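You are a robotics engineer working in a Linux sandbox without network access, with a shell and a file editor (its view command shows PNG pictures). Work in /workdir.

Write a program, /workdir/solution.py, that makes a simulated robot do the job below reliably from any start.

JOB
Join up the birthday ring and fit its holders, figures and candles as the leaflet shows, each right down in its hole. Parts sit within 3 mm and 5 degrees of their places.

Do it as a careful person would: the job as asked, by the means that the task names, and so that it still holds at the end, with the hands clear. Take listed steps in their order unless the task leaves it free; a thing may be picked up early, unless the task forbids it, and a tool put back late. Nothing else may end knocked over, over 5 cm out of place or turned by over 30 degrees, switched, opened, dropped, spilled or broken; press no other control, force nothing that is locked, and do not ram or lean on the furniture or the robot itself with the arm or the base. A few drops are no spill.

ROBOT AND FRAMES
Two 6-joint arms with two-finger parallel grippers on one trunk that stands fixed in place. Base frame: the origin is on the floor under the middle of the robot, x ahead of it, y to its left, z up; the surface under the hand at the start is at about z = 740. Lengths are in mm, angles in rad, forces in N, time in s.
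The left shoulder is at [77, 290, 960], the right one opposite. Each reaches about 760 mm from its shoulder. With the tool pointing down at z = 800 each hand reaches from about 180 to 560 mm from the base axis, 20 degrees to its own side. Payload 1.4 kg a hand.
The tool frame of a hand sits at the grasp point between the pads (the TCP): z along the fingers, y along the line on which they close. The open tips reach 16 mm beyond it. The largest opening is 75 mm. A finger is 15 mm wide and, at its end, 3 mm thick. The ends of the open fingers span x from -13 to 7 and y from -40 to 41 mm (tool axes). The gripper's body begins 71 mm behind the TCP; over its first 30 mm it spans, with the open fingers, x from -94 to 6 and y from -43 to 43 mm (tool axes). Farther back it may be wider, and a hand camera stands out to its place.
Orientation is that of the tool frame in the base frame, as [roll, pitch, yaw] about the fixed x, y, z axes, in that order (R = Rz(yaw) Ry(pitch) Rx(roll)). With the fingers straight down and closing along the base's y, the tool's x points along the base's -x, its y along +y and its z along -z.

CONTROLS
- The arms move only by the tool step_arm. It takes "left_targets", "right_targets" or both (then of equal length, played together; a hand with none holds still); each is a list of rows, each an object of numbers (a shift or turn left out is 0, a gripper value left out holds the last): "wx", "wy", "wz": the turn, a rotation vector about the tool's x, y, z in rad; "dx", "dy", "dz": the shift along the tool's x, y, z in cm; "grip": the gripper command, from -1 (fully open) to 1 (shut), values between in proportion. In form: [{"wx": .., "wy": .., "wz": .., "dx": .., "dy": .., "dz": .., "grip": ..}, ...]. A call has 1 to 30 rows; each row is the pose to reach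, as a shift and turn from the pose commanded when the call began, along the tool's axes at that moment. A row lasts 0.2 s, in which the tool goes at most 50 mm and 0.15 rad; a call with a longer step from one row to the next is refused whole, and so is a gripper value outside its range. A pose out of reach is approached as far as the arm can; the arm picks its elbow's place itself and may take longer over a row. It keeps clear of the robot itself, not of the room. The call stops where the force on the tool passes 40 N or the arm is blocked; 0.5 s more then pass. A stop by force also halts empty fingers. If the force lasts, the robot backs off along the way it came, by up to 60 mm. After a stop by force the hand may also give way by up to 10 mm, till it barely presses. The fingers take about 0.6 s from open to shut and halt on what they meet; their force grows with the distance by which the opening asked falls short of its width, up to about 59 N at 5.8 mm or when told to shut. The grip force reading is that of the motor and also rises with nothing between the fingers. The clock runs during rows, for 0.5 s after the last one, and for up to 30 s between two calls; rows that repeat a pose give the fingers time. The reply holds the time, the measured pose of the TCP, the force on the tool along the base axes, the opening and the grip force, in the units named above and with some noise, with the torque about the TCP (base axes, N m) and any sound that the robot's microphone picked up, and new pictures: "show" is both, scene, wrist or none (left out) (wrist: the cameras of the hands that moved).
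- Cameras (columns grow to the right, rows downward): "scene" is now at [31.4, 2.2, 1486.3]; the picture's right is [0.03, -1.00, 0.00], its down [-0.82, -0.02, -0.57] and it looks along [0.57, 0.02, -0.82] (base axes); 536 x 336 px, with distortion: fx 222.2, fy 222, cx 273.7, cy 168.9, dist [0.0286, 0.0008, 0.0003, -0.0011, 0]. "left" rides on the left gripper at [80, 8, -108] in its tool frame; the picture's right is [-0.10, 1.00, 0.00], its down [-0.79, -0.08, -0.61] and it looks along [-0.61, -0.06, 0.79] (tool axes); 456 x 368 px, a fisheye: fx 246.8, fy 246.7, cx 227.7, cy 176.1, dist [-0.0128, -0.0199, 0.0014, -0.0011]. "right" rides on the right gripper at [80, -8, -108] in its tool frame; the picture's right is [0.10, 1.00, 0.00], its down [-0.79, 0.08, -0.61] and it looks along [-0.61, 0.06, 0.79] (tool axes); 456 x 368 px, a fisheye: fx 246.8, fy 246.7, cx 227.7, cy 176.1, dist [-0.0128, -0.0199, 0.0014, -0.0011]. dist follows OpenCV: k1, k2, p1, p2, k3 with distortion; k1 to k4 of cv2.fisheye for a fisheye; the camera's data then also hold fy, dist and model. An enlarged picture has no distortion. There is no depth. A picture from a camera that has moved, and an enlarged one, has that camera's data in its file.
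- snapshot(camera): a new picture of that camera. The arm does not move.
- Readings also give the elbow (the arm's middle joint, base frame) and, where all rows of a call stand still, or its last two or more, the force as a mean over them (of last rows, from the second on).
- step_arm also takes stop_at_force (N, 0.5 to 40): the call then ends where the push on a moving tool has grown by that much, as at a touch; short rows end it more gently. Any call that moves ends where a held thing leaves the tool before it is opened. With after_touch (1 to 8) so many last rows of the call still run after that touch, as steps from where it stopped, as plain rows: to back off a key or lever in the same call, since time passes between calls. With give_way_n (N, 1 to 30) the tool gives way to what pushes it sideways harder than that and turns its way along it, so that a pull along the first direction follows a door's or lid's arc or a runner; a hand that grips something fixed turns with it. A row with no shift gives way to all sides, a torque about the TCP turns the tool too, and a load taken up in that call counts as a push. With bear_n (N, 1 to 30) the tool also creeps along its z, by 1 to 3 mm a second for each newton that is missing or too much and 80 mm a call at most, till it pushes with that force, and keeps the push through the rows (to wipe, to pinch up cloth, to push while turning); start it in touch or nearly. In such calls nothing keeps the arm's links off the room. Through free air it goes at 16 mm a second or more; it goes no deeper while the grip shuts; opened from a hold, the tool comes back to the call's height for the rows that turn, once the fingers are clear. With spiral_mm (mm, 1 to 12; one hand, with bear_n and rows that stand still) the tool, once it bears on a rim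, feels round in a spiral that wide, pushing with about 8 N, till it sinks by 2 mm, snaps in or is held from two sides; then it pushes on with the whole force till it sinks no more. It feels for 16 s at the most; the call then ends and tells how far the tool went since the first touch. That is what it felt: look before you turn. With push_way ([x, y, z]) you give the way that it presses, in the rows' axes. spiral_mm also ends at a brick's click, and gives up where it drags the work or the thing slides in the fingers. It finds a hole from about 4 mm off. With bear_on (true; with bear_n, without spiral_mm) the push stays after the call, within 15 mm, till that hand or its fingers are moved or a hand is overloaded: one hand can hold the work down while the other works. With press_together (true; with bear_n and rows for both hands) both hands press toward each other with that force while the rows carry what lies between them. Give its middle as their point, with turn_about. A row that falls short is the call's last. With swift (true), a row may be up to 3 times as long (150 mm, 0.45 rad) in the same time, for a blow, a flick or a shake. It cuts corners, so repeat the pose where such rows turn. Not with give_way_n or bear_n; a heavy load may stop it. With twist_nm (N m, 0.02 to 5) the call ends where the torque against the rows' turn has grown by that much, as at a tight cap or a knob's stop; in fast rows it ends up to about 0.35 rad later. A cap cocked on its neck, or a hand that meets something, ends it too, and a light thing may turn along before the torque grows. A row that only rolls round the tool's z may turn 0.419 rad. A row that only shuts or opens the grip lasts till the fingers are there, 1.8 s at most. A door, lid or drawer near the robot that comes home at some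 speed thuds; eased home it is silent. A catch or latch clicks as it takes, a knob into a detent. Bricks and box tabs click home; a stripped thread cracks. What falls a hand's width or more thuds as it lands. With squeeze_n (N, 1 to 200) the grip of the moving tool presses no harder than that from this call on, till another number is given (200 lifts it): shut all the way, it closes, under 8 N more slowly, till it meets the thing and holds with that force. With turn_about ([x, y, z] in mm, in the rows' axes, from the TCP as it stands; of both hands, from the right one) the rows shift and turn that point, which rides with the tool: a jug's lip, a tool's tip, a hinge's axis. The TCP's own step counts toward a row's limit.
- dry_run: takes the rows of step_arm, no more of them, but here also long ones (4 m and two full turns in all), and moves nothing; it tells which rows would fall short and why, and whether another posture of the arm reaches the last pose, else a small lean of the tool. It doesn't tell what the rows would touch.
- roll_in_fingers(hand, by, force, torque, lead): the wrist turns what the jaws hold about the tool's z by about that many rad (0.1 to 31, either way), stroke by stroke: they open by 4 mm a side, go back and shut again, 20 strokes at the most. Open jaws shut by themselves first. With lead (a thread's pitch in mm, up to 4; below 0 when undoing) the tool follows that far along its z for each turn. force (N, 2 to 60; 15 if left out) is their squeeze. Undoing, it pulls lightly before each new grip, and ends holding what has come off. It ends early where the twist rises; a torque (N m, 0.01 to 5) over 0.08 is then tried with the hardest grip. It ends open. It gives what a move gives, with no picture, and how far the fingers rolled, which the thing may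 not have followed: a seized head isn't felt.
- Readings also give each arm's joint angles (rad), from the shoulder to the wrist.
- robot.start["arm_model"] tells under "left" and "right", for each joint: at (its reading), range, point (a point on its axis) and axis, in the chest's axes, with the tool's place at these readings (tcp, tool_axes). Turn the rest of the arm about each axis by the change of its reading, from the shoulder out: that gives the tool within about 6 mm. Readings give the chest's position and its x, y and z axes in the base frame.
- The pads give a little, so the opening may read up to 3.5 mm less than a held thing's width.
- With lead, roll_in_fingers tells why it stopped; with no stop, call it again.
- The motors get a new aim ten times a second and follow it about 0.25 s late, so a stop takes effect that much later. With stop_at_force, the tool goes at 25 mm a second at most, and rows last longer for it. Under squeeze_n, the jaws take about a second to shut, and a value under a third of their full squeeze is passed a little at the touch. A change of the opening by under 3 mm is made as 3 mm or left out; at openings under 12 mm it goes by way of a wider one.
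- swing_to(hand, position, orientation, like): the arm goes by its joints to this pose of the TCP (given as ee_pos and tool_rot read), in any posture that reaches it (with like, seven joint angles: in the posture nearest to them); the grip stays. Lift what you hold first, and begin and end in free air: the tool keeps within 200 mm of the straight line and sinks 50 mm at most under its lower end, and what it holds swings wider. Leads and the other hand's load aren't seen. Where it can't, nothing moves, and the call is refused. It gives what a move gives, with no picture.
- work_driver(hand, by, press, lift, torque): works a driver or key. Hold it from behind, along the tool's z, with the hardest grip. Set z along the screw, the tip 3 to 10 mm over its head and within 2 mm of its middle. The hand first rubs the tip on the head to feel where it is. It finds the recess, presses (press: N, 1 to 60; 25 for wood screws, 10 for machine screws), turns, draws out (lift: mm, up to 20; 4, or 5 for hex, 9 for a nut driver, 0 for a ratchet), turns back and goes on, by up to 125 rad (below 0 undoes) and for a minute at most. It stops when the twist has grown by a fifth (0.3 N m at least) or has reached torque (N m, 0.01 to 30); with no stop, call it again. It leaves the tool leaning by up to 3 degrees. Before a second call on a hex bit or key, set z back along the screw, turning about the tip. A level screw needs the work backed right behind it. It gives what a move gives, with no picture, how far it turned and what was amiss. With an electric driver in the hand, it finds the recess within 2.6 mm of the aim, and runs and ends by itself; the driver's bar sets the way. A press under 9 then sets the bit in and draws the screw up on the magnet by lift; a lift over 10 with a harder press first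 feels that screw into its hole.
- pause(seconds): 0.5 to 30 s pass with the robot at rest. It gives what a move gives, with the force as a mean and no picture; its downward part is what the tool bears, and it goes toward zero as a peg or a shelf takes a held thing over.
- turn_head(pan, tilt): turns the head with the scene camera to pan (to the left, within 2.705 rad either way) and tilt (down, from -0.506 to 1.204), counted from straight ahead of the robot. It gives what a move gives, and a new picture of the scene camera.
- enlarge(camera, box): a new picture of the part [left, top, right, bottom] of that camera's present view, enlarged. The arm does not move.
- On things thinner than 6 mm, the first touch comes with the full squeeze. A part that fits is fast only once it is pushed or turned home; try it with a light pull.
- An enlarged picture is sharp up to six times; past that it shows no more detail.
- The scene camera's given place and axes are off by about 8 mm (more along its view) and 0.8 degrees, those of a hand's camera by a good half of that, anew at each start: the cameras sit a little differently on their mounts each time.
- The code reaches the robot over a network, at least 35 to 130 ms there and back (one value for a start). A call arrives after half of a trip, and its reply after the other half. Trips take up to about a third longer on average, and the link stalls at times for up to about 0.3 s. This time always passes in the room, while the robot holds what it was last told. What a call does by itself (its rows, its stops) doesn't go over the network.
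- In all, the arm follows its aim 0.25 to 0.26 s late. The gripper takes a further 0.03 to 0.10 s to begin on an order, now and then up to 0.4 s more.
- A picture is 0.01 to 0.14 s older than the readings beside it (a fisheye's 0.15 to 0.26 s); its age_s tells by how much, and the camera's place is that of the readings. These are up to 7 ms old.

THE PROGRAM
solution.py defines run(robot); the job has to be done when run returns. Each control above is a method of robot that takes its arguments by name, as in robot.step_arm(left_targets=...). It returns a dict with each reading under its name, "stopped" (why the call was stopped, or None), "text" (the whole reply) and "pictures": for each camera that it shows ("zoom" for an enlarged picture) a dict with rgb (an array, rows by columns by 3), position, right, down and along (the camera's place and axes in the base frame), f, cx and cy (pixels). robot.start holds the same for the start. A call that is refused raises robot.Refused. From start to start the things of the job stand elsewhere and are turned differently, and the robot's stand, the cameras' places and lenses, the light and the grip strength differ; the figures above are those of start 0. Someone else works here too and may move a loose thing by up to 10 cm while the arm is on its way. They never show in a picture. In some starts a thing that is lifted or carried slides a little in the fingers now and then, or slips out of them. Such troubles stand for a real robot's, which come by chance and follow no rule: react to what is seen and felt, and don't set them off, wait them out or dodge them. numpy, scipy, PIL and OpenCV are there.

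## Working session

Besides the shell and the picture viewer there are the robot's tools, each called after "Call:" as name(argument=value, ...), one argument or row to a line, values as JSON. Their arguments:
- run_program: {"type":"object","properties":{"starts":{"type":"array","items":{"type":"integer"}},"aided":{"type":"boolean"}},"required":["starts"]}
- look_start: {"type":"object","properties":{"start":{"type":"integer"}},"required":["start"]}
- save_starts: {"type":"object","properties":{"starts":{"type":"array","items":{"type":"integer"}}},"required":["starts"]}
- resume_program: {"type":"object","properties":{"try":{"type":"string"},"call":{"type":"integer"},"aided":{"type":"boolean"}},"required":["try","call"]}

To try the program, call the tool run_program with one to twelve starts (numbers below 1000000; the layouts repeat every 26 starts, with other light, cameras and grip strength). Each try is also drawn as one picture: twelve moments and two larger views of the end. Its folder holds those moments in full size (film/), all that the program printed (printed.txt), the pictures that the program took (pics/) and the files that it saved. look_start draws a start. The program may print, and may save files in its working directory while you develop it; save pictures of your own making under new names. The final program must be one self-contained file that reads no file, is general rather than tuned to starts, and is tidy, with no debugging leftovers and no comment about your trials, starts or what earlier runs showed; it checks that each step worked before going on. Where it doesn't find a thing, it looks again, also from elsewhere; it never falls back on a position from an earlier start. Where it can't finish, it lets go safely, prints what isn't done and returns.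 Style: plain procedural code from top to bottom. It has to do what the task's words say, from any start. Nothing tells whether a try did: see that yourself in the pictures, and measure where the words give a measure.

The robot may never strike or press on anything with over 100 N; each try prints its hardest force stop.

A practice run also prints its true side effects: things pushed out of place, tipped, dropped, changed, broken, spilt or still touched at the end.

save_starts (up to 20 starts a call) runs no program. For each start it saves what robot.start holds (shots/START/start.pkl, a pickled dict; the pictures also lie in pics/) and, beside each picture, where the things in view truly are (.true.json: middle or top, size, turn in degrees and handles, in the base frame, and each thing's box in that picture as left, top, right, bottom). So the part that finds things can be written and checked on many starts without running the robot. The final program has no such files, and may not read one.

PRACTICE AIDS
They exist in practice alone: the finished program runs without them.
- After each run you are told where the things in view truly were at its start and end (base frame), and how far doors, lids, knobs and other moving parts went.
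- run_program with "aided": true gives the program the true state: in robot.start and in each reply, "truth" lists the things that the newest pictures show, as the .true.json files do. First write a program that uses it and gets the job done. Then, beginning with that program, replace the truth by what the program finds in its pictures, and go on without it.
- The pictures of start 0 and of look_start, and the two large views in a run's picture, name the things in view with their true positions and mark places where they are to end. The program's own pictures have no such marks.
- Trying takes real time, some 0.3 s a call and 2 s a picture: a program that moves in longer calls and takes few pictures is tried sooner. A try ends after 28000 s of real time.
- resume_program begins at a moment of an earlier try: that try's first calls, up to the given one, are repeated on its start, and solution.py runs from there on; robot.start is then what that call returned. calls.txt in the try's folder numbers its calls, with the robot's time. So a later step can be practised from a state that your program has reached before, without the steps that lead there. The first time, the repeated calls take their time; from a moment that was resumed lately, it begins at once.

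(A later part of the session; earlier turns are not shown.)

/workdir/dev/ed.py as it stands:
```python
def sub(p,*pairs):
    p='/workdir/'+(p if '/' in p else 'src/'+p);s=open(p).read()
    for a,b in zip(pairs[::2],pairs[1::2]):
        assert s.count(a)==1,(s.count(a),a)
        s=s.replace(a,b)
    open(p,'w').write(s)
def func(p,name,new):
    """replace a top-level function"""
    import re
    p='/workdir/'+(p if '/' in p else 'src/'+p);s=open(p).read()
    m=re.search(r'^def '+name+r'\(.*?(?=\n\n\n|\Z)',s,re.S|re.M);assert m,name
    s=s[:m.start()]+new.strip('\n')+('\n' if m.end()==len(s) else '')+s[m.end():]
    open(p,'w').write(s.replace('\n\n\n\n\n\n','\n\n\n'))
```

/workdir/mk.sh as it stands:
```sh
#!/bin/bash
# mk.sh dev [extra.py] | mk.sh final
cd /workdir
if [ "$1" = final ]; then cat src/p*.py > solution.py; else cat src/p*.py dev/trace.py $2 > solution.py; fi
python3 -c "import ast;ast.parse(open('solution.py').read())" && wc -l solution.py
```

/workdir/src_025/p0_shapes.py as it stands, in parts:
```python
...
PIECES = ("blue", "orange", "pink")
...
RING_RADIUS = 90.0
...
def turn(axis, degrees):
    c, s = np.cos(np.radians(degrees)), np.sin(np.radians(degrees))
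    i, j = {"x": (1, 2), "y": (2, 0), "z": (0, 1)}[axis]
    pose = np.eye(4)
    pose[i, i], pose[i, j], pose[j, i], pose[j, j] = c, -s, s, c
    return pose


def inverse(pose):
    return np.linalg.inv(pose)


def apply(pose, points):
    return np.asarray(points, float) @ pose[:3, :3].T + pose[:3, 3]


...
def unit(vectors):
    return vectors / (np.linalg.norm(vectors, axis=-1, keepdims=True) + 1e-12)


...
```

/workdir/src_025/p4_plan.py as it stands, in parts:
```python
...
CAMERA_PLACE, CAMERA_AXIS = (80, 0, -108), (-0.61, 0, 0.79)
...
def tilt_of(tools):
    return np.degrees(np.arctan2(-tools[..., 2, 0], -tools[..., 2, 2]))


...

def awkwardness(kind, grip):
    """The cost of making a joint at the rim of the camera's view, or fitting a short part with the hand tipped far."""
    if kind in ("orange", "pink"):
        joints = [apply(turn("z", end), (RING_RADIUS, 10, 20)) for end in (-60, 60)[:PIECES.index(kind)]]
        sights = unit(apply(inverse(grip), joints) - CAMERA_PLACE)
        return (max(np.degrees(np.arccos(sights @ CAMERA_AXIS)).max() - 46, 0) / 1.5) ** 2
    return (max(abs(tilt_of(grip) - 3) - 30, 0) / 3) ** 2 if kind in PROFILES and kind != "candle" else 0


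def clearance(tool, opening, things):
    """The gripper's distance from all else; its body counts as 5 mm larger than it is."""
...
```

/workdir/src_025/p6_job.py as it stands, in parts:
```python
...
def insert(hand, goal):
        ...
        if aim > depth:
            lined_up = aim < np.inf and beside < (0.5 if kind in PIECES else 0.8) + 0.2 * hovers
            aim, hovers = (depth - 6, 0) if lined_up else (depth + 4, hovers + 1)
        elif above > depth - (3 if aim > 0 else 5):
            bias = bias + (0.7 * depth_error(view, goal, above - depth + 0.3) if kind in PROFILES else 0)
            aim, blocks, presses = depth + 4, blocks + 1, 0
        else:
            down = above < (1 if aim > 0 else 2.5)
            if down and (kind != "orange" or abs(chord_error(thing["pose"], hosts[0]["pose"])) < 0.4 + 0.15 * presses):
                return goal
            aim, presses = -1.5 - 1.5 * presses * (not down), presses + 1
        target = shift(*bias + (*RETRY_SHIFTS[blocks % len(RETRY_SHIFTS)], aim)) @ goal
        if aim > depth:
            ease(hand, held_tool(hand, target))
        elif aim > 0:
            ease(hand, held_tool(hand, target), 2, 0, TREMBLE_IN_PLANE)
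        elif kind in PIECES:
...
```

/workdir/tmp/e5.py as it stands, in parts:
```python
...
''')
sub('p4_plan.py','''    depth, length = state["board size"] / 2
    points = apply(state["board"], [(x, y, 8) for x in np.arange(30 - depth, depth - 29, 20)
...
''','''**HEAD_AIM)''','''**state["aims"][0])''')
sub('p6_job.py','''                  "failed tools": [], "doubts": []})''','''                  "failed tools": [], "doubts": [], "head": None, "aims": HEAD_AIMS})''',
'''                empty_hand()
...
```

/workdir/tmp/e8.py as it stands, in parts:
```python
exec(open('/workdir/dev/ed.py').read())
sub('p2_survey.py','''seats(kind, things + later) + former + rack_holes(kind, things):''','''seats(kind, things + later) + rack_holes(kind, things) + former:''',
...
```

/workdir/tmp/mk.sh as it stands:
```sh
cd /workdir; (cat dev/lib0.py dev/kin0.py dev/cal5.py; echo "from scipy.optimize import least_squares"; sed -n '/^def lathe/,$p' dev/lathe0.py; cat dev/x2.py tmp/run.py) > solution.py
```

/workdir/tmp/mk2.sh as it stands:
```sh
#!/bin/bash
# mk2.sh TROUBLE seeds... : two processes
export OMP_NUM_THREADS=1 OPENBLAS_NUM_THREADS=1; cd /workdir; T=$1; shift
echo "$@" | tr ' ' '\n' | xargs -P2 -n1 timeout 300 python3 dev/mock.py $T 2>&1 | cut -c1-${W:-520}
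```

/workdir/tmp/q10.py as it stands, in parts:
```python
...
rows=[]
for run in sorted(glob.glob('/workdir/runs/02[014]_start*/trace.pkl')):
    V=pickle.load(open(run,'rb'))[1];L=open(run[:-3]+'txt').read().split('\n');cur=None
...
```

```bash
cd /workdir; sed -i 's/02\[014\]_start/025_start/' tmp/q10.py; python3 tmp/q10.py | tr '|' '\n' | paste - - ; for s in 87 65; do echo == $s; sed -n '/PLACE.*orange/,/placed; done: True/p' runs/025_start$s/trace.txt | grep -E "offset|!!|PLACE|ease" | sed 's/offset beside//; s/above//' | cut -c1-120 | head -64; done
```

```text
o 1 -45 30 s(7,2) k(-254,-48) b3 n21! 65 	 o 1 -45 30 s(7,2) k(-255,-47) b0 n6 65 
 o 1 -15 1 s(-12,66) k(-173,-114) b0 n5 73 	 o 1 -15 44 s(-19,9) k(-253,-20) b0 n4! 76 
 o 1 0 4 s(-34,71) k(-144,-138) b2 n13 94 	 o 1 0 4 s(-36,75) k(-153,-134) b0 n6 76 
 o 1 0 5 s(-28,67) k(-137,-136) b0 n9 80 	 o 1 0 16 s(-40,57) k(-170,-116) b1 n7 83 
 o 1 15 3 s(-58,81) k(-105,-128) b0 n8 87 	 o 1 15 4 s(-52,82) k(-96,-111) b0 n6 15 
 o 1 15 4 s(-58,80) k(-107,-127) b1 n9! 87 	 p -1 -30 4 s(13,-58) k(123,63) b0 n5 65 
 p -1 0 4 s(71,-129) k(71,71) b0 n4 73 	 p -1 0 4 s(74,-156) k(73,69) b0 n11 87 
 p -1 0 4 s(81,-146) k(72,74) b0 n6 76 	 p -1 0 5 s(76,-140) k(75,73) b0 n5 15 
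 p -1 0 5 s(81,-144) k(76,65) b0 n10 80 	 p -1 0 9 s(64,-138) k(69,66) b0 n5 83 
 p -1 0 10 s(80,-148) k(72,58) b0 n6 94 	 
== 87
  89.9 PLACE #36 orange [419. 491. 748.] tilt 40 [real 248 cpu 31]
  99.3   ease [ 0.9  2.3 -1. ] err [-0.7  0.2 -0.2] F [0.1, 0.3, -0.7]
 103.2   ease [ 0.9 -0.1 -6.8] err [-0.2 -0.4 -0. ] F [1.0, -0.2, -1.8]
 106.6   ease [ 0.   0.  -5.8] err [1.8 0.9 2.3] F [-0.3, 0.0, -1.0]
 109.8   ease [-1.8 -0.9 -5.3] err [2.5 1.9 5.5] F [-0.3, -0.7, 0.6]
 115.6   ease [-0.2  0.6 27.3] err [-1.2 -0.2 -1.1] F [0.0, -0.1, -0.9]
 130.7   ease [ -0.8  -1.9 -23.9] err [-0.1  0.4  0.6] F [0.4, 0.2, 0.4]
 136.9   ease [ 1.  -0.3 24. ] err [-0.9 -0.9 -3.1] F [-1.6, 0.3, -0.7]
 136.9 PLACE #56 orange [417. 211. 748.] tilt 5 [real 382 cpu 32]
 146.2    6.01  37.73 [-4.   4.5 37.3 -1.2  0.8 37.7] tilt 0.6 chord 5.94
 150.2   ease [  3.2  -1.5 -14. ] err [-0.   0.9  0.6] F [0.1, 0.5, -1.4]
 150.2    0.64  24.74 [ 0.6 -0.  24.7  0.3  0.5 24.5] tilt 0.1 chord 1.86
 154.8   ease [ -0.5  -0.4 -10.6] err [ 3.  -0.9  4. ] F [-0.3, 0.5, -0.3]
 154.8    3.36  21.04 [ 3.3 -0.4 21.   3.1  0.  16.8] tilt 1.8 chord -2.19
 158.6   ease [-3.   0.1  6.1] err [-0.   0.7 -0.1] F [0.1, -0.4, -1.6]
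 158.6    0.37  23.95 [-0.1  0.4 23.8  0.2 -0.  24. ] tilt 0.2 chord 1.61
 163.2   ease [ -0.  -0. -10.] err [ 0.7 -0.   0.5] F [-0.1, 0.0, -1.4]
 163.2    0.63  14.39 [-0.5  0.3 14.4 -0.5  0.3 14.4] tilt 0.0 chord 1.28
 167.8   ease [  0.5  -0.3 -15.9] err [-0.7 -0.   2.8] F [-0.6, 0.6, 0.3]
 167.8    1.61  2.03 [-0.6  0.6  0.9 -1.1  1.2  2. ] tilt 0.4 chord 1.49
 171.4   ease [ 0.7 -1.1 -3. ] err [-0.1  0.2  3.3] F [-1.1, 1.0, 1.1]
 171.4    0.81  2.11 [-0.8  0.2  1.6 -0.7  0.2  2.1] tilt 0.3 chord 0.72
 175.0   ease [ 0.8 -0.2 -3.2] err [-0.9  0.1  2.9] F [-1.3, 0.3, -0.1]
 175.0    0.88  2.10 [-0.6  0.2  1.  -0.7  0.5  2.1] tilt 0.4 chord 0.89
 178.6   ease [ 0.6 -0.5 -3. ] err [-0.1  0.3  3.2] F [0.1, 0.7, 1.3]
 178.6    1.15  1.94 [-0.4  0.3  1.3 -0.8  0.8  1.9] tilt 0.2 chord 1.08
 182.1   ease [ 0.5 -0.7 -3.1] err [-0.2  0.2  2.9] F [0.3, 0.5, 2.1]
 182.1 !! Trying again: the orange did not go into its place
 183.1 PLACE #86 orange [418. 210. 748.] tilt 3 [real 634 cpu 34]
 188.4    4.74  34.38 [-0.2  2.  33.9 -2.   4.3 34.4] tilt 0.7 chord 7.24
 192.1   ease [  0.5  -3.8 -10.7] err [-0.2  0.1 -0.2] F [0.1, 1.2, -1.8]
 192.1    1.54  23.61 [-0.1  1.  23.3 -0.4  1.5 23.6] tilt 0.1 chord 2.75
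 195.6   ease [ 0.1 -1.4  0.5] err [-1.1  0.2 -0.8] F [-0.1, -0.1, -0.6]
 195.6    1.12  23.39 [-1.1 -0.  22.9 -0.8 -0.5 23.4] tilt 0.2 chord 2.30
 199.2   ease [1.  0.4 0.7] err [-0.5  0.1  0.3] F [1.1, 0.5, -0.7]
 199.2    1.03  24.44 [-0.7 -0.7 24.  -1.  -0.3 24.4] tilt 0.2 chord 2.71
 203.7   ease [  0.8   0.3 -10.3] err [-0.3  0.9 -0.3] F [-1.0, -0.8, -1.1]
 203.7    0.82  13.94 [-0.5  0.6 13.9 -0.5  0.7 13.6] tilt 0.1 chord 1.29
 208.3   ease [  0.5  -0.6 -15.2] err [-0.  -0.   2.8] F [-0.3, 0.1, 1.6]
 208.3    1.96  2.07 [-0.3  0.4  0.9 -1.2  1.5  2.1] tilt 0.5 chord 1.73
 211.8   ease [ 0.5 -1.4 -2.9] err [-0.1  0.3  2.8] F [-0.1, 0.2, -1.6]
 211.8    1.13  2.11 [-0.5  0.8  1.1 -0.6  0.9  2.1] tilt 0.4 chord 0.96
 215.5   ease [ 0.5 -1.  -3.1] err [ 0.2 -0.   3.2] F [0.3, 0.6, 0.2]
 215.5    0.79  2.12 [-0.8  0.2  1.3 -0.6  0.   2.1] tilt 0.4 chord 0.57
 221.7   ease [ 0.1 -0.4 28.1] err [-0.1  0.5 -0.5] F [1.0, 0.2, 1.0]
== 65
  90.8 PLACE #40 orange [355. 305. 748.] tilt 29 [real 232 cpu 29]
 102.6    3.98  40.27 [ 2.8  2.5 40.3  3.8  1.3 39.3] tilt 0.6 chord 1.88
 106.5   ease [ -2.7  -2.4 -16.1] err [1.4 0.7 0.8] F [0.7, 0.3, -1.1]
 106.5    0.93  24.01 [ 0.9 -0.  24.   0.9 -0.1 23.8] tilt 0.1 chord 0.89
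 110.1   ease [-0.8  0.   0. ] err [0.7 1.3 0.2] F [-0.6, 0.1, -1.8]
 110.1    2.05  24.30 [ 1.   1.8 24.3  1.3  1.5 23.9] tilt 0.2 chord 1.21
 113.7   ease [-1.  -1.7 -0.3] err [ 0.7  0.4 -0.1] F [0.7, -0.6, -0.5]
 113.7    0.74  24.05 [ 0.6  0.4 24.1  0.7  0.3 23.8] tilt 0.2 chord 1.26
 118.4   ease [ -0.5  -0.4 -10. ] err [3.4 1.1 6.2] F [-2.1, -0.4, 2.2]
 118.4    4.34  20.75 [ 3.7  1.4 20.8  4.3  0.7 18.1] tilt 1.1 chord -2.78
 122.2   ease [-3.4 -1.3  3.6] err [0.4 0.4 0.6] F [0.1, 0.3, -1.5]
 122.2    0.43  24.85 [ 0.4  0.2 24.5  0.3  0.3 24.8] tilt 0.2 chord 1.83
 126.8   ease [ -0.4  -0.2 -10.5] err [1.  1.1 6.4] F [-2.8, -1.3, 2.1]
 126.8    1.14  20.53 [ 0.4  0.4 20.5  1.1 -0.4 19.2] tilt 0.7 chord -0.08
 130.7   ease [-0.2 -0.3  3.7] err [0.1 0.1 0.4] F [0.5, -0.3, -0.5]
 130.7    0.82  24.57 [ 0.6  0.4 24.6  0.4  0.7 24.2] tilt 0.2 chord 1.76
 134.2   ease [-0.6 -0.5 -0.5] err [0.1 0.1 0.4] F [-0.5, -1.0, -0.6]
 134.2    0.75  24.40 [-0.1  0.5 24.4 -0.3  0.7 24.2] tilt 0.2 chord 2.40
 137.8   ease [ 0.1 -0.5 -0.4] err [-0.4  0.3 -0.3] F [0.3, -0.4, -1.2]
 137.8    0.99  23.56 [-0.7  0.1 23.6 -0.9  0.4 23.5] tilt 0.1 chord 2.72
 141.3   ease [ 0.7 -0.2  0.5] err [0.8 0.2 0.6] F [-0.4, -0.1, -2.5]
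 141.3    1.32  24.75 [ 0.8  0.4 24.7  1.3 -0.2 24.6] tilt 0.1 chord 0.64
 144.9   ease [-0.8 -0.4 -0.7] err [0.6 0.2 0. ] F [-0.2, -0.1, -1.6]
 144.9    0.74  24.32 [ 0.6 -0.4 24.2  0.4 -0.1 24.3] tilt 0.1 chord 1.48
 149.4   ease [ -0.6   0.3 -10.2] err [2.9 0.3 6.3] F [-1.7, -0.5, 1.6]
 149.4    2.92  20.74 [ 2.7  0.4 20.7  2.9  0.2 18.2] tilt 1.2 chord -1.71
 153.1   ease [-3.5 -0.4  3.6] err [-0.2  0.1 -0.3] F [1.1, 0.7, -0.6]
 153.1    0.69  23.44 [-0.3  0.3 23.4 -0.5  0.5 23.2] tilt 0.1 chord 3.23
 156.6   ease [ 0.3 -0.3  0.6] err [ 0.4 -0.1  0.6] F [-0.1, 0.7, -1.5]
 156.6    0.88  24.66 [ 0.6  0.6 24.7  0.5  0.7 24.3] tilt 0.1 chord 2.59
 160.2   ease [-0.6 -0.6 -0.6] err [0.3 0.6 0.8] F [1.9, 0.1, -2.5]
 160.2    0.76  24.75 [ 0.7 -0.3 24.8  0.7 -0.3 24.2] tilt 0.2 chord 2.01
 164.7   ease [ -0.7   0.3 -10.7] err [ 0.6  1.1 -0. ] F [-0.5, -0.4, -0.8]
 164.7    0.72  14.21 [-0.7  0.3 14.2  0.  -0.7 13.4] tilt 0.3 chord 1.19
 169.2   ease [  1.8  -0.1 -15.6] err [1.6 0.7 2.3] F [-0.4, 1.2, 0.8]
 169.2    3.29  0.51 [-0.1  0.7  0.5  2.2 -2.4  0.5] tilt 0.0 chord -2.07
 172.7   ease [ 1.2 -0.3 -2. ] err [ 1.2 -0.2  1.9] F [-0.9, -0.3, 0.7]
 172.7    2.29  0.47 [-0.   0.1  0.3  1.3 -1.9  0.5] tilt 0.1 chord -1.07
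 176.2   ease [ 1.1  0.2 -1.8] err [1.2 0.1 1.7] F [-0.2, 0.7, 1.7]
 176.2    2.05  0.54 [ 0.2  0.3  0.5  1.5 -1.4  0.5] tilt 0.2 chord -1.00
 179.8   ease [ 0.8 -0.1 -2. ] err [1.3 0.2 1.9] F [-1.3, -0.4, 0.3]
 179.8    2.09  0.73 [ 0.4  0.5  0.4  1.7 -1.3  0.7] tilt 0.1 chord -1.11
 183.3   ease [ 0.6 -0.3 -2. ] err [1.2 1.  2. ] F [-0.6, -0.3, -0.7]
 183.3 !! Trying again: the orange did not go into its place
 184.3 PLACE #107 orange [357. 306. 748.] tilt 29 [real 705 cpu 33]
 189.6    6.00  35.04 [-5.6  2.2 33.5 -5.2  1.7 35. ] tilt 0.6 chord 9.23
 193.3   ease [ 5.5 -2.2 -9.6] err [-0.3 -0.6 -1.5] F [0.0, -0.3, -0.6]
 193.3    1.72  22.65 [-0.9 -1.3 22.4 -0.8 -1.5 22.6] tilt 0.1 chord 1.67
 196.9   ease [0.9 1.3 1.5] err [-0.2 -0.5 -0.2] F [0.1, 0.4, -1.0]
 196.9    0.25  24.09 [-0.1 -0.2 24.1 -0.3  0.  24.1] tilt 0.0 chord 2.07
 201.6   ease [  0.1   0.2 -10.1] err [-0.7 -0.4 -0.1] F [-0.3, 1.0, -0.5]
 201.6    2.35  13.88 [-2.3  0.6 13.9 -1.2 -0.9 13.5] tilt 0.3 chord 1.22
 206.1   ease [  2.4  -0.4 -15.3] err [1.  0.5 2.3] F [-1.0, -0.6, -0.4]
 206.1    1.15  0.70 [-0.8  0.4  0.5  0.2 -1.1  0.7] tilt 0.1 chord -0.69
 209.7   ease [ 0.8 -0.2 -2. ] err [ 0.3 -0.1  1.6] F [-2.5, -2.1, -0.8]
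 209.7    1.15  0.65 [-0.9  0.7  0.5  0.  -0.8  0.6] tilt 0.0 chord -0.37
 215.8   ease [ 0.1 -0.6 25.7] err [-0.8 -0.  -0.6] F [0.0, -0.4, -0.3]
```

```bash
cd /workdir && grep -B9 -A3 '!! Trying' runs/025_start76/trace.txt | cut -c1-150
```

```text
  76.3   ease [ -3.    2.2 -29.7] err [-0.3  0.2 -0.1] F [-0.8, -1.1, -0.1]
  76.3    #35 see orange f=250 found 0.85 d [ 0.1 -0.   0.6  1.   0.2  0.8] sd [0.  0.1 0.1 0.1 0.2 0.1]
  80.1   ease [ 0.9 -1.   0.9] err [-0.1 -0.9 -0.5] F [-0.1, -0.2, -0.3]
  80.1    #37 see orange f=245 found 0.84 d [-0.1 -0.  -0.   0.1 -0.3 -0.1] sd [0.  0.1 0.1 0.1 0.2 0.1]
  86.0   ease [ 0.5  0.6 23.9] err [-3.1 -2.4 -5.3] F [0.6, 1.0, -1.4]
  86.0   picked 47.3
  86.0 PLACE #39 orange [416. 305. 748.] tilt 45 [real 246 cpu 29]
  92.5   travel to [386. 391. 805.] err [-2.4  0.3 -1.7]
  92.5    #42 see blue f=369 found 0.45 d [  1.3   3.7  -0.9   1.6 -11.6  11.1] sd [0.2 0.2 1.  1.9 1.4 0.6]
  92.5 !! Trying again: the blue piece is not where it was
  93.9 PLACE #43 orange [416. 305. 748.] tilt 44 [real 272 cpu 30]
  98.9   travel to [386. 391. 805.] err [-4.2 -1.8 -3.5]
  98.9    #46 see blue f=367 found 0.56 d [ 1.9  4.  -0.4  1.   4.7 10.2] sd [0.2 0.2 1.  2.5 1.6 0.6]
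--
 107.4    #52 see blue f=362 found 0.55 d [ 0.1  0.6  0.3 -3.7  4.9  1.3] sd [0.1 0.2 0.9 2.  1.4 0.5]
 107.4    #53 see orange f=241 found 0.85 d [-0.   0.   0.1  0.   0.  -0. ] sd [0.1 0.1 0.1 0.1 0.1 0.1]
 107.4   offset beside 5.16 above 21.07 [ 2.5 -4.5 20.8  2.4 -4.3 21.1] tilt 0.6 chord -2.52
 111.8   ease [-2.5  4.3  3.5] err [-0.5 -0.1 -0.7] F [-0.2, -0.3, -1.0]
 111.8    #55 see blue f=361 found 0.56 d [ 0.3  0.8  0.1 -9.1  8.5  3.2] sd [0.1 0.2 0.9 1.9 1.4 0.4]
 111.8    #56 see orange f=241 found 0.87 d [-0.  -0.1 -0.   0.1  0.   0. ] sd [0.1 0.1 0.1 0.1 0.1 0.1]
 111.8   offset beside 11.80 above 20.24 [ 8.4 -8.3 20.2  8.4 -8.3 19. ] tilt 0.8 chord -9.85
 116.0   ease [-8.2  8.3  4.6] err [-0.  -0.5 -0.6] F [-1.0, 0.3, -1.4]
 116.0    #58 see blue f=362 found 0.52 d [ 1.1  0.7 -0.7 -5.1  1.4  2.8] sd [0.2 0.2 0.9 2.  1.5 0.5]
 116.0 !! Trying again: the blue piece is not where it was
 117.4 PLACE #59 orange [389. 414. 748.] tilt 44 [real 344 cpu 33]
 123.4   travel to [406. 502. 785.] err [-2.8 -1.2 -3.7]
 123.4    #62 see orange f=244 found 0.85 d [-0.2 -0.1 -0.   0.1 -0.1  0.2] sd [0.1 0.  0.1 0.2 0.1 0.1]
```

```bash
cd /workdir && cat > tmp/e1.py <<'EOF'
exec(open('/workdir/dev/ed.py').read())
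func('p4_plan.py','awkwardness','''
def awkwardness(kind, grip):
    """The cost of fitting a part with the hand tipped far, or with a joint at the rim of the camera's view."""
    tipped = abs(tilt_of(grip) - 3)
    if kind in ("orange", "pink"):
        joints = [apply(turn("z", end), (RING_RADIUS, 10, 20)) for end in (-60, 60)[:PIECES.index(kind)]]
        sights = np.degrees(np.arccos(unit(apply(inverse(grip), joints) - CAMERA_PLACE) @ CAMERA_AXIS))
        return (max(sights.max() - 46, 0) / 1.5) ** 2 + (max(tipped - 19, 0) / 3) ** 2
    return 0 if kind in ("blue", "candle") else (max(tipped - 30, 0) / 3) ** 2
''')
sub('p6_job.py','< 0.4 + 0.15 * presses','< 0.4 + 0.2 * presses')
EOF
python3 tmp/e1.py; awk 'length>120' src/*.py | wc -l; OMP_NUM_THREADS=1 python3 tmp/q12.py $(seq 0 25) | sed 's/^\([0-9]*\) .*==>/\1 /'; for s in 83 65; do grep -B3 -A22 "left the tool" runs/025_start$s/trace.txt | grep -vE "see |ease|travel" | cut -c1-200 | head -12; done; ls runs/025_start65 runs/025_start65/film
```

```text
0
0   o(1,0,20)2.8 p(-1,15,5)4.3
1  o(1,0,15)2.3 p(-1,0,5)2.2 
2  oR(-1,-30,30)9.8 o(1,0,5)2.2 p(-1,0,5)1.8 
3   o(1,0,5)3.7 p(-1,0,5)2.4
4  o(1,0,5)2.7 p(-1,0,5)1.8 
5   o(1,0,20)2.2 pR(1,-15,5)7.4 p(-1,0,5)2.1
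6  o(1,15,20)3.1 p(-1,0,5)1.6 
7  o(1,0,5)3.6 p(-1,0,5)1.9 
8  o(1,0,20)2.6 p(-1,0,5)1.6 
9  oR(-1,-45,40)12.0 o(1,15,5)2.9 p(-1,0,5)2.2 
10   oR(-1,-15,25)9.5 o(1,-15,5)2.7 p(-1,15,5)4.3
11   b(-1,0,5)2.2 oR(-1,-15,25)8.6 o(1,15,5)2.8 p(-1,0,5)2.3
12  o(1,0,10)2.0 p(-1,0,5)1.9 
13   o(1,-45,25)8.6 pR(1,-15,5)8.4 p(-1,-15,5)2.3
14  o(1,0,20)2.3 p(-1,0,5)2.1 
15  o(1,-45,-5)6.4 p(-1,0,5)2.0 
16   b(1,0,5)1.9 oR(-1,-45,30)11.8 o(1,0,5)2.0 p(-1,0,5)1.8
17  o(1,-15,20)3.0 p(-1,0,5)2.0 
18   o(1,0,20)2.2 p(-1,15,5)6.4
19  o(1,0,5)2.7 p(-1,0,5)1.6 
20   o(1,0,20)4.4 p(-1,15,5)3.9
21   o(1,-15,5)5.3 pR(1,-30,5)8.1 p(-1,0,10)1.9
22  o(1,0,5)2.1 p(-1,0,10)2.4 
23   o(1,45,25)9.5 p(-1,0,5)2.3
24   oR(1,-15,45)10.5 o(1,0,5)1.7 pR(1,0,5)7.5 p(-1,0,5)2.3
25  o(1,0,10)2.4 p(-1,0,5)2.1 
 469.5 STOPPED step_arm stopped in row 8 (left hand): the held thing left the tool; the commanded pose is now the measured one
 469.5 !! Trying again: the left arm was stopped: stopped in row 8 (left hand): the held thing left the tool; the commanded pose is now the measured one
 470.5 !! Trying again: the holder slipped out of the fingers
 482.2 SURVEY 20 missing ['holder', 'toadstool', 'fir', 'pear', 'candle'] toa(418,-65,748/0) fir(437,-209,739/0) pea(418,10,748/0) can(493,-166,748/0) can(493,-126,748/0) can(493,-86,748/0) can(493,-4
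 482.2 PICK #271 holder left [ 343. -139.  748.] tilt 20 cost 1.2  [real 1797 cpu 57]
 520.5   picked 17.4
 520.5 PLACE #284 holder [285. 173. 756.] tilt 20 [real 1879 cpu 57]
 526.6   offset beside 1.41 above 27.30 [-1.3 -0.5 27.3] tilt 0.3 
 531.3   offset beside 0.46 above 15.04 [ 0.3  0.4 15. ] tilt 0.3 
 251.5   picked 47.5
 251.5 PLACE #154 pink [392. 404. 748.] tilt 5 [real 952 cpu 43]
 255.2 STOPPED step_arm stopped in row 10 (left hand): the held thing left the tool; the commanded pose is now the measured one
 255.2 !! Trying again: the left arm was stopped: stopped in row 10 (left hand): the held thing left the tool; the commanded pose is now the measured one
 256.2 !! Trying again: the pink slipped out of the fingers
 263.1 SURVEY 20 missing ['pink', 'holder', 'toadstool', 'fir', 'pear', 'candle'] pin(417,574,748/0) toa(408,41,748/0) fir(376,-97,739/0) pea(407,116,748/0) can(484,-59,748/0) can(484,-19,748/0) can(4
 263.1 PICK #172 pink left [417. 574. 748.] tilt 5 cost 8.7 rest [real 996 cpu 53]
 293.6   picked 47.2
 293.6 PLACE #180 pink [392. 404. 748.] tilt 5 [real 1056 cpu 53]
 320.5   placed; done: False off [258.83   0.  ] lean 0.0
 320.5 PICK #192 pink left [392. 403. 748.] tilt 5 cost 3.6  [real 1175 cpu 54]
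runs/025_start65:
calls.txt
film
film.png
pics
printed.txt
solution.py
trace.pkl
trace.txt

runs/025_start65/film:
00_0s.png
01_66s.png
02_103s.png
03_134s.png
04_190s.png
05_263s.png
06_371s.png
07_518s.png
08_717s.png
09_841s.png
10_991s.png
11_1099s.png
```

View /workdir/runs/025_start65/film.png

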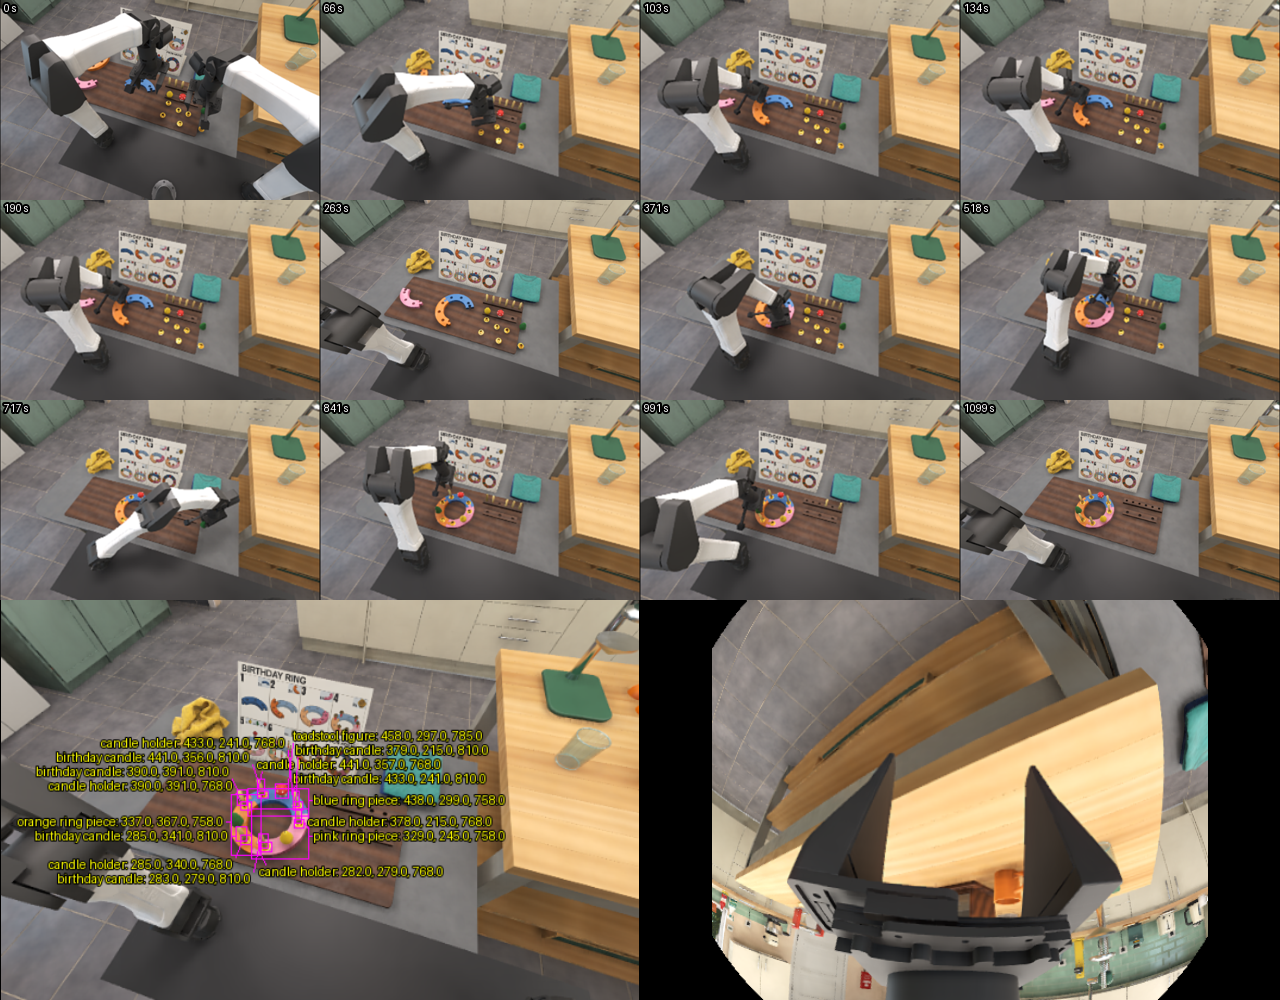

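```bash
cd /workdir && W=150 tmp/mk2.sh 0 24 20 26 13 23 11 | sed 's/The ring is complete. \///; s/\.[0-9]* calls//'; ./mk.sh final && rm -rf src_026 && cp -r src src_026
```

```text
20 OK 16s |  t 924 572 | {}
24 OK 19s |  t 958 584 | {}
13 OK 17s |  t 902 528 | {}
26 OK 21s |  t 1050 622 | {}
23 OK 17s | the orange did not go into its place /  t 990 604 | {}
11 OK 19s |  t 1000 609 | {}
2223 solution.py
```

Call:
run_program(
  starts=[52,67,84,102,72,75,70,36],
)

```text
start 52: the program ran to its end; ended at 1155 s after 606 calls; force stops 0; side effects: none; picture: runs/026_start52/film.png
truly, at the start (base frame, mm): blue ring piece middle [480.0, 205.0, 758.0], turned -90.0 degrees; orange ring piece middle [549.0, 550.0, 758.0], turned 67.0 degrees; pink ring piece middle [374.0, 562.0, 758.0], turned 106.0 degrees; candle holder middle [370.0, -2.0, 760.0], turned 1.0 degrees; birthday candle middle [535.0, 40.0, 792.0], turned -90.0 degrees; candle holder middle [398.0, -73.0, 760.0], turned 5.0 degrees; birthday candle middle [535.0, 0.0, 792.0], turned -90.0 degrees; candle holder middle [423.0, -199.0, 752.0], turned 15.0 degrees; birthday candle middle [535.0, -40.0, 792.0], turned -90.0 degrees; candle holder middle [317.0, 15.0, 760.0], turned -90.0 degrees; birthday candle middle [535.0, -80.0, 792.0], turned -90.0 degrees; candle holder middle [337.0, -86.0, 760.0], turned 38.0 degrees; birthday candle middle [535.0, -120.0, 792.0], turned -90.0 degrees; candle holder middle [319.0, -171.0, 760.0], turned 145.0 degrees; birthday candle middle [535.0, -160.0, 792.0], turned -90.0 degrees; toadstool figure middle [488.0, -63.0, 777.0], turned 0.0 degrees
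truly, at the end (base frame, mm): blue ring piece middle [483.0, 203.0, 758.0], turned -92.0 degrees; orange ring piece middle [380.0, 267.0, 758.0], turned 28.0 degrees; pink ring piece middle [376.0, 146.0, 758.0], turned 148.0 degrees; candle holder middle [431.0, 293.0, 768.0], turned 50.0 degrees; birthday candle middle [484.0, 261.0, 810.0], turned -90.0 degrees; candle holder middle [330.0, 239.0, 768.0], turned 37.0 degrees; birthday candle middle [432.0, 293.0, 810.0], turned -65.0 degrees; candle holder middle [327.0, 177.0, 768.0], turned 64.0 degrees; birthday candle middle [481.0, 145.0, 810.0], turned -89.0 degrees; candle holder middle [484.0, 261.0, 768.0], turned -26.0 degrees; birthday candle middle [327.0, 177.0, 810.0], turned -59.0 degrees; candle holder middle [480.0, 145.0, 768.0], turned 88.0 degrees; birthday candle middle [426.0, 116.0, 810.0], turned -54.0 degrees; candle holder middle [426.0, 116.0, 768.0], turned -177.0 degrees; birthday candle middle [330.0, 239.0, 810.0], turned -42.0 degrees; toadstool figure middle [503.0, 203.0, 785.0], turned 12.0 degrees
The ring is complete.

start 67: the program ran to its end; ended at 1232 s after 683 calls; force stops 0; side effects: none; picture: runs/026_start67/film.png
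truly, at the start (base frame, mm): blue ring piece middle [480.0, 205.0, 758.0], turned -90.0 degrees; orange ring piece middle [584.0, 526.0, 758.0], turned -176.0 degrees; pink ring piece middle [339.0, 502.0, 758.0], turned 136.0 degrees; candle holder middle [400.0, -14.0, 760.0], turned 70.0 degrees; birthday candle middle [535.0, 40.0, 792.0], turned -90.0 degrees; candle holder middle [385.0, -60.0, 760.0], turned -90.0 degrees; birthday candle middle [535.0, 0.0, 792.0], turned -90.0 degrees; candle holder middle [369.0, -175.0, 760.0], turned -106.0 degrees; birthday candle middle [535.0, -40.0, 792.0], turned -90.0 degrees; candle holder middle [317.0, 15.0, 760.0], turned -90.0 degrees; birthday candle middle [535.0, -80.0, 792.0], turned -90.0 degrees; candle holder middle [338.0, -48.0, 760.0], turned -179.0 degrees; birthday candle middle [535.0, -120.0, 792.0], turned -90.0 degrees; candle holder middle [328.0, -115.0, 760.0], turned -69.0 degrees; birthday candle middle [535.0, -160.0, 792.0], turned -90.0 degrees; toadstool figure middle [493.0, -45.0, 777.0], turned 96.0 degrees
truly, at the end (base frame, mm): blue ring piece middle [482.0, 204.0, 758.0], turned -88.0 degrees; orange ring piece middle [375.0, 262.0, 758.0], turned 32.0 degrees; pink ring piece middle [379.0, 140.0, 758.0], turned 152.0 degrees; candle holder middle [483.0, 146.0, 768.0], turned 85.0 degrees; birthday candle middle [480.0, 262.0, 810.0], turned -77.0 degrees; candle holder middle [327.0, 231.0, 768.0], turned -53.0 degrees; birthday candle middle [426.0, 291.0, 810.0], turned -66.0 degrees; candle holder middle [329.0, 168.0, 768.0], turned -84.0 degrees; birthday candle middle [483.0, 146.0, 810.0], turned -89.0 degrees; candle holder middle [480.0, 262.0, 768.0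], turned -53.0 degrees; birthday candle middle [329.0, 168.0, 810.0], turned -54.0 degrees; candle holder middle [426.0, 291.0, 768.0], turned -113.0 degrees; birthday candle middle [431.0, 114.0, 810.0], turned -65.0 degrees; candle holder middle [431.0, 114.0, 768.0], turned -32.0 degrees; birthday candle middle [327.0, 231.0, 810.0], turned -42.0 degrees; toadstool figure middle [502.0, 204.0, 785.0], turned 108.0 degrees
Trying again: the orange can't be brought there as it is held
Trying again: the orange can't be brought there as it is held
The ring is complete.

start 84: the program ran to its end; ended at 986 s after 551 calls; force stops 0; side effects: none; picture: runs/026_start84/film.png
truly, at the start (base frame, mm): blue ring piece middle [430.0, 255.0, 758.0], turned -90.0 degrees; orange ring piece middle [496.0, 592.0, 758.0], turned -25.0 degrees; pink ring piece middle [263.0, 593.0, 758.0], turned -111.0 degrees; candle holder middle [335.0, 65.0, 760.0], turned -90.0 degrees; birthday candle middle [485.0, 90.0, 792.0], turned -90.0 degrees; candle holder middle [355.0, 12.0, 760.0], turned 131.0 degrees; birthday candle middle [485.0, 50.0, 792.0], turned -90.0 degrees; candle holder middle [378.0, -148.0, 752.0], turned -177.0 degrees; birthday candle middle [485.0, 10.0, 792.0], turned -90.0 degrees; candle holder middle [267.0, 35.0, 760.0], turned 138.0 degrees; birthday candle middle [485.0, -30.0, 792.0], turned -90.0 degrees; candle holder middle [285.0, -28.0, 760.0], turned 175.0 degrees; birthday candle middle [485.0, -70.0, 792.0], turned -90.0 degrees; candle holder middle [282.0, -155.0, 752.0], turned 10.0 degrees; birthday candle middle [485.0, -110.0, 792.0], turned -90.0 degrees; toadstool figure middle [410.0, -10.0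, 777.0], turned -90.0 degrees
truly, at the end (base frame, mm): blue ring piece middle [433.0, 254.0, 758.0], turned -90.0 degrees; orange ring piece middle [328.0, 315.0, 758.0], turned 30.0 degrees; pink ring piece middle [328.0, 194.0, 758.0], turned 150.0 degrees; candle holder middle [378.0, 343.0, 768.0], turned -42.0 degrees; birthday candle middle [379.0, 343.0, 810.0], turned -66.0 degrees; candle holder middle [278.0, 285.0, 768.0], turned 167.0 degrees; birthday candle middle [433.0, 312.0, 810.0], turned -17.0 degrees; candle holder middle [379.0, 166.0, 768.0], turned -97.0 degrees; birthday candle middle [278.0, 285.0, 810.0], turned -31.0 degrees; candle holder middle [432.0, 196.0, 768.0], turned 176.0 degrees; birthday candle middle [432.0, 196.0, 810.0], turned -42.0 degrees; candle holder middle [432.0, 312.0, 768.0], turned -124.0 degrees; birthday candle middle [379.0, 166.0, 810.0], turned -89.0 degrees; candle holder middle [278.0, 224.0, 768.0], turned -158.0 degrees; birthday candle middle [278.0, 224.0, 810.0], turned -41.0 degrees; toadstool figure middle [453.0, 253.0, 785.0], turned -54.0 degrees
The ring is complete.

start 102: the program ran to its end; ended at 1018 s after 551 calls; force stops 0; side effects: none; picture: runs/026_start102/film.png
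truly, at the start (base frame, mm): blue ring piece middle [480.0, 305.0, 758.0], turned -90.0 degrees; orange ring piece middle [577.0, 640.0, 758.0], turned 85.0 degrees; pink ring piece middle [345.0, 643.0, 758.0], turned 82.0 degrees; candle holder middle [370.0, 91.0, 760.0], turned -120.0 degrees; birthday candle middle [535.0, 140.0, 792.0], turned -90.0 degrees; candle holder middle [374.0, 18.0, 760.0], turned 63.0 degrees; birthday candle middle [535.0, 100.0, 792.0], turned -90.0 degrees; candle holder middle [407.0, -33.0, 760.0], turned 100.0 degrees; birthday candle middle [535.0, 60.0, 792.0], turned -90.0 degrees; candle holder middle [317.0, 115.0, 760.0], turned -90.0 degrees; birthday candle middle [535.0, 20.0, 792.0], turned -90.0 degrees; candle holder middle [317.0, 40.0, 760.0], turned -90.0 degrees; birthday candle middle [535.0, -20.0, 792.0], turned -90.0 degrees; candle holder middle [330.0, -83.0, 760.0], turned -17.0 degrees; birthday candle middle [535.0, -60.0, 792.0], turned -90.0 degrees; toadstool figure middle [460.0, 40.0, 777.0], turned -90.0 degrees
truly, at the end (base frame, mm): blue ring piece middle [482.0, 305.0, 758.0], turned -90.0 degrees; orange ring piece middle [377.0, 366.0, 758.0], turned 30.0 degrees; pink ring piece middle [377.0, 244.0, 758.0], turned 150.0 degrees; candle holder middle [428.0, 394.0, 768.0], turned -70.0 degrees; birthday candle middle [482.0, 363.0, 810.0], turned -78.0 degrees; candle holder middle [328.0, 336.0, 768.0], turned 122.0 degrees; birthday candle middle [429.0, 394.0, 810.0], turned -78.0 degrees; candle holder middle [328.0, 274.0, 768.0], turned 124.0 degrees; birthday candle middle [481.0, 248.0, 810.0], turned -90.0 degrees; candle holder middle [481.0, 247.0, 768.0], turned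 -67.0 degrees; birthday candle middle [328.0, 336.0, 810.0], turned -54.0 degrees; candle holder middle [482.0, 363.0, 768.0], turned -32.0 degrees; birthday candle middle [428.0, 216.0, 810.0], turned -78.0 degrees; candle holder middle [428.0, 216.0, 768.0], turned 28.0 degrees; birthday candle middle [328.0, 274.0, 810.0], turned -90.0 degrees; toadstool figure middle [502.0, 305.0, 785.0], turned -57.0 degrees
The ring is complete.

start 72: the program ran to its end; ended at 1009 s after 545 calls; force stops 0; side effects: none; picture: runs/026_start72/film.png
truly, at the start (base frame, mm): blue ring piece middle [430.0, 255.0, 758.0], turned -90.0 degrees; orange ring piece middle [525.0, 596.0, 758.0], turned 99.0 degrees; pink ring piece middle [286.0, 580.0, 758.0], turned 146.0 degrees; candle holder middle [335.0, 65.0, 760.0], turned -90.0 degrees; birthday candle middle [485.0, 90.0, 792.0], turned -90.0 degrees; candle holder middle [362.0, -14.0, 760.0], turned 1.0 degrees; birthday candle middle [485.0, 50.0, 792.0], turned -90.0 degrees; candle holder middle [353.0, -81.0, 760.0], turned -177.0 degrees; birthday candle middle [485.0, 10.0, 792.0], turned -90.0 degrees; candle holder middle [267.0, 65.0, 760.0], turned -90.0 degrees; birthday candle middle [485.0, -30.0, 792.0], turned -90.0 degrees; candle holder middle [287.0, -34.0, 760.0], turned -61.0 degrees; birthday candle middle [485.0, -70.0, 792.0], turned -90.0 degrees; candle holder middle [286.0, -108.0, 760.0], turned -98.0 degrees; birthday candle middle [485.0, -110.0, 792.0], turned -90.0 degrees; toadstool figure middle [410.0, -10.0, 777.0], turned -90.0 degrees
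truly, at the end (base frame, mm): blue ring piece middle [433.0, 255.0, 758.0], turned -91.0 degrees; orange ring piece middle [329.0, 318.0, 758.0], turned 29.0 degrees; pink ring piece middle [326.0, 196.0, 758.0], turned 149.0 degrees; candle holder middle [380.0, 345.0, 768.0], turned -43.0 degrees; birthday candle middle [380.0, 345.0, 810.0], turned -54.0 degrees; candle holder middle [278.0, 228.0, 768.0], turned 32.0 degrees; birthday candle middle [434.0, 312.0, 810.0], turned -17.0 degrees; candle holder middle [377.0, 167.0, 768.0], turned -155.0 degrees; birthday candle middle [431.0, 196.0, 810.0], turned -90.0 degrees; candle holder middle [434.0, 312.0, 768.0], turned -42.0 degrees; birthday candle middle [279.0, 289.0, 810.0], turned -30.0 degrees; candle holder middle [431.0, 196.0, 768.0], turned -36.0 degrees; birthday candle middle [278.0, 228.0, 810.0], turned -42.0 degrees; candle holder middle [279.0, 289.0, 768.0], turned -37.0 degrees; birthday candle middle [377.0, 167.0, 810.0], turned -54.0 degrees; toadstool figure middle [453.0, 254.0, 785.0], turned -56.0 degrees
The ring is complete.

start 75: the program ran to its end; ended at 1097 s after 626 calls; force stops 0; side effects: none; picture: runs/026_start75/film.png
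truly, at the start (base frame, mm): blue ring piece middle [480.0, 155.0, 758.0], turned -90.0 degrees; orange ring piece middle [562.0, 477.0, 758.0], turned -75.0 degrees; pink ring piece middle [372.0, 458.0, 758.0], turned 111.0 degrees; candle holder middle [385.0, -35.0, 760.0], turned -90.0 degrees; birthday candle middle [535.0, -10.0, 792.0], turned -90.0 degrees; candle holder middle [406.0, -84.0, 760.0], turned -81.0 degrees; birthday candle middle [535.0, -50.0, 792.0], turned -90.0 degrees; candle holder middle [391.0, -175.0, 760.0], turned 57.0 degrees; birthday candle middle [535.0, -90.0, 792.0], turned -90.0 degrees; candle holder middle [322.0, -50.0, 760.0], turned 131.0 degrees; birthday candle middle [535.0, -130.0, 792.0], turned -90.0 degrees; candle holder middle [336.0, -125.0, 760.0], turned -85.0 degrees; birthday candle middle [535.0, -170.0, 792.0], turned -90.0 degrees; candle holder middle [336.0, -207.0, 760.0], turned 20.0 degrees; birthday candle middle [535.0, -210.0, 792.0], turned -90.0 degrees; toadstool figure middle [460.0, -110.0, 777.0], turned -90.0 degrees
truly, at the end (base frame, mm): blue ring piece middle [485.0, 153.0, 758.0], turned -91.0 degrees; orange ring piece middle [380.0, 216.0, 758.0], turned 29.0 degrees; pink ring piece middle [378.0, 94.0, 758.0], turned 149.0 degrees; candle holder middle [432.0, 243.0, 768.0], turned -42.0 degrees; birthday candle middle [485.0, 211.0, 810.0], turned -78.0 degrees; candle holder middle [331.0, 187.0, 768.0], turned -53.0 degrees; birthday candle middle [432.0, 243.0, 810.0], turned -54.0 degrees; candle holder middle [428.0, 65.0, 768.0], turned 75.0 degrees; birthday candle middle [329.0, 126.0, 810.0], turned -54.0 degrees; candle holder middle [485.0, 211.0, 768.0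], turned 168.0 degrees; birthday candle middle [428.0, 65.0, 810.0], turned -42.0 degrees; candle holder middle [483.0, 95.0, 768.0], turned -56.0 degrees; birthday candle middle [330.0, 188.0, 810.0], turned -42.0 degrees; candle holder middle [329.0, 125.0, 768.0], turned 70.0 degrees; birthday candle middle [483.0, 95.0, 810.0], turned -66.0 degrees; toadstool figure middle [505.0, 152.0, 785.0], turned -55.0 degrees
The ring is complete.

start 70: the program ran to its end; ended at 985 s after 545 calls; force stops 0; side effects: none; picture: runs/026_start70/film.png
truly, at the start (base frame, mm): blue ring piece middle [430.0, 255.0, 758.0], turned -90.0 degrees; orange ring piece middle [506.0, 600.0, 758.0], turned 65.0 degrees; pink ring piece middle [324.0, 562.0, 758.0], turned 95.0 degrees; candle holder middle [335.0, 65.0, 760.0], turned -90.0 degrees; birthday candle middle [485.0, 90.0, 792.0], turned -90.0 degrees; candle holder middle [335.0, -47.0, 760.0], turned 75.0 degrees; birthday candle middle [485.0, 50.0, 792.0], turned -90.0 degrees; candle holder middle [336.0, -111.0, 760.0], turned 92.0 degrees; birthday candle middle [485.0, 10.0, 792.0], turned -90.0 degrees; candle holder middle [267.0, 65.0, 760.0], turned -90.0 degrees; birthday candle middle [485.0, -30.0, 792.0], turned -90.0 degrees; candle holder middle [255.0, -4.0, 760.0], turned 170.0 degrees; birthday candle middle [485.0, -70.0, 792.0], turned -90.0 degrees; candle holder middle [267.0, -152.0, 752.0], turned 5.0 degrees; birthday candle middle [485.0, -110.0, 792.0], turned -90.0 degrees; toadstool figure middle [410.0, -10.0, 777.0], turned -90.0 degrees
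truly, at the end (base frame, mm): blue ring piece middle [431.0, 255.0, 758.0], turned -91.0 degrees; orange ring piece middle [326.0, 317.0, 758.0], turned 29.0 degrees; pink ring piece middle [325.0, 194.0, 758.0], turned 150.0 degrees; candle holder middle [377.0, 344.0, 768.0], turned -29.0 degrees; birthday candle middle [377.0, 344.0, 810.0], turned -54.0 degrees; candle holder middle [429.0, 197.0, 768.0], turned 98.0 degrees; birthday candle middle [431.0, 313.0, 810.0], turned -18.0 degrees; candle holder middle [376.0, 166.0, 768.0], turned 136.0 degrees; birthday candle middle [430.0, 196.0, 810.0], turned -26.0 degrees; candle holder middle [276.0, 287.0, 768.0], turned -22.0 degrees; birthday candle middle [276.0, 287.0, 810.0], turned -90.0 degrees; candle holder middle [431.0, 313.0, 768.0], turned -130.0 degrees; birthday candle middle [377.0, 166.0, 810.0], turned -55.0 degrees; candle holder middle [276.0, 225.0, 768.0], turned 9.0 degrees; birthday candle middle [276.0, 225.0, 810.0], turned -42.0 degrees; toadstool figure middle [451.0, 254.0, 785.0], turned -54.0 degrees
The ring is complete.

start 36: the program ran to its end; ended at 998 s after 566 calls; force stops 0; side effects: none; picture: runs/026_start36/film.png
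truly, at the start (base frame, mm): blue ring piece middle [474.0, 297.0, 758.0], turned -91.0 degrees; orange ring piece middle [517.0, 562.0, 758.0], turned -91.0 degrees; pink ring piece middle [378.0, 598.0, 758.0], turned 103.0 degrees; candle holder middle [369.0, 92.0, 760.0], turned 95.0 degrees; birthday candle middle [527.0, 132.0, 792.0], turned -91.0 degrees; candle holder middle [415.0, -3.0, 760.0], turned 25.0 degrees; birthday candle middle [527.0, 92.0, 792.0], turned -91.0 degrees; candle holder middle [372.0, -76.0, 760.0], turned 80.0 degrees; birthday candle middle [526.0, 52.0, 792.0], turned -91.0 degrees; candle holder middle [313.0, 93.0, 760.0], turned -31.0 degrees; birthday candle middle [526.0, 12.0, 792.0], turned -91.0 degrees; candle holder middle [308.0, 34.0, 760.0], turned -91.0 degrees; birthday candle middle [526.0, -28.0, 792.0], turned -91.0 degrees; candle holder middle [323.0, -65.0, 760.0], turned -168.0 degrees; birthday candle middle [525.0, -68.0, 792.0], turned -91.0 degrees; toadstool figure middle [478.0, 46.0, 777.0], turned 97.0 degrees
truly, at the end (base frame, mm): blue ring piece middle [475.0, 297.0, 758.0], turned -91.0 degrees; orange ring piece middle [371.0, 360.0, 758.0], turned 29.0 degrees; pink ring piece middle [369.0, 238.0, 758.0], turned 149.0 degrees; candle holder middle [476.0, 355.0, 768.0], turned 144.0 degrees; birthday candle middle [423.0, 387.0, 810.0], turned -54.0 degrees; candle holder middle [419.0, 209.0, 768.0], turned 55.0 degrees; birthday candle middle [476.0, 355.0, 810.0], turned -90.0 degrees; candle holder middle [321.0, 269.0, 768.0], turned 95.0 degrees; birthday candle middle [474.0, 239.0, 810.0], turned -90.0 degrees; candle holder middle [474.0, 239.0, 768.0], turned -7.0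 degrees; birthday candle middle [322.0, 331.0, 810.0], turned -66.0 degrees; candle holder middle [423.0, 387.0, 768.0], turned -29.0 degrees; birthday candle middle [420.0, 209.0, 810.0], turned -78.0 degrees; candle holder middle [322.0, 331.0, 768.0], turned -113.0 degrees; birthday candle middle [321.0, 269.0, 810.0], turned -91.0 degrees; toadstool figure middle [495.0, 297.0, 785.0], turned 121.0 degrees
The ring is complete.
```

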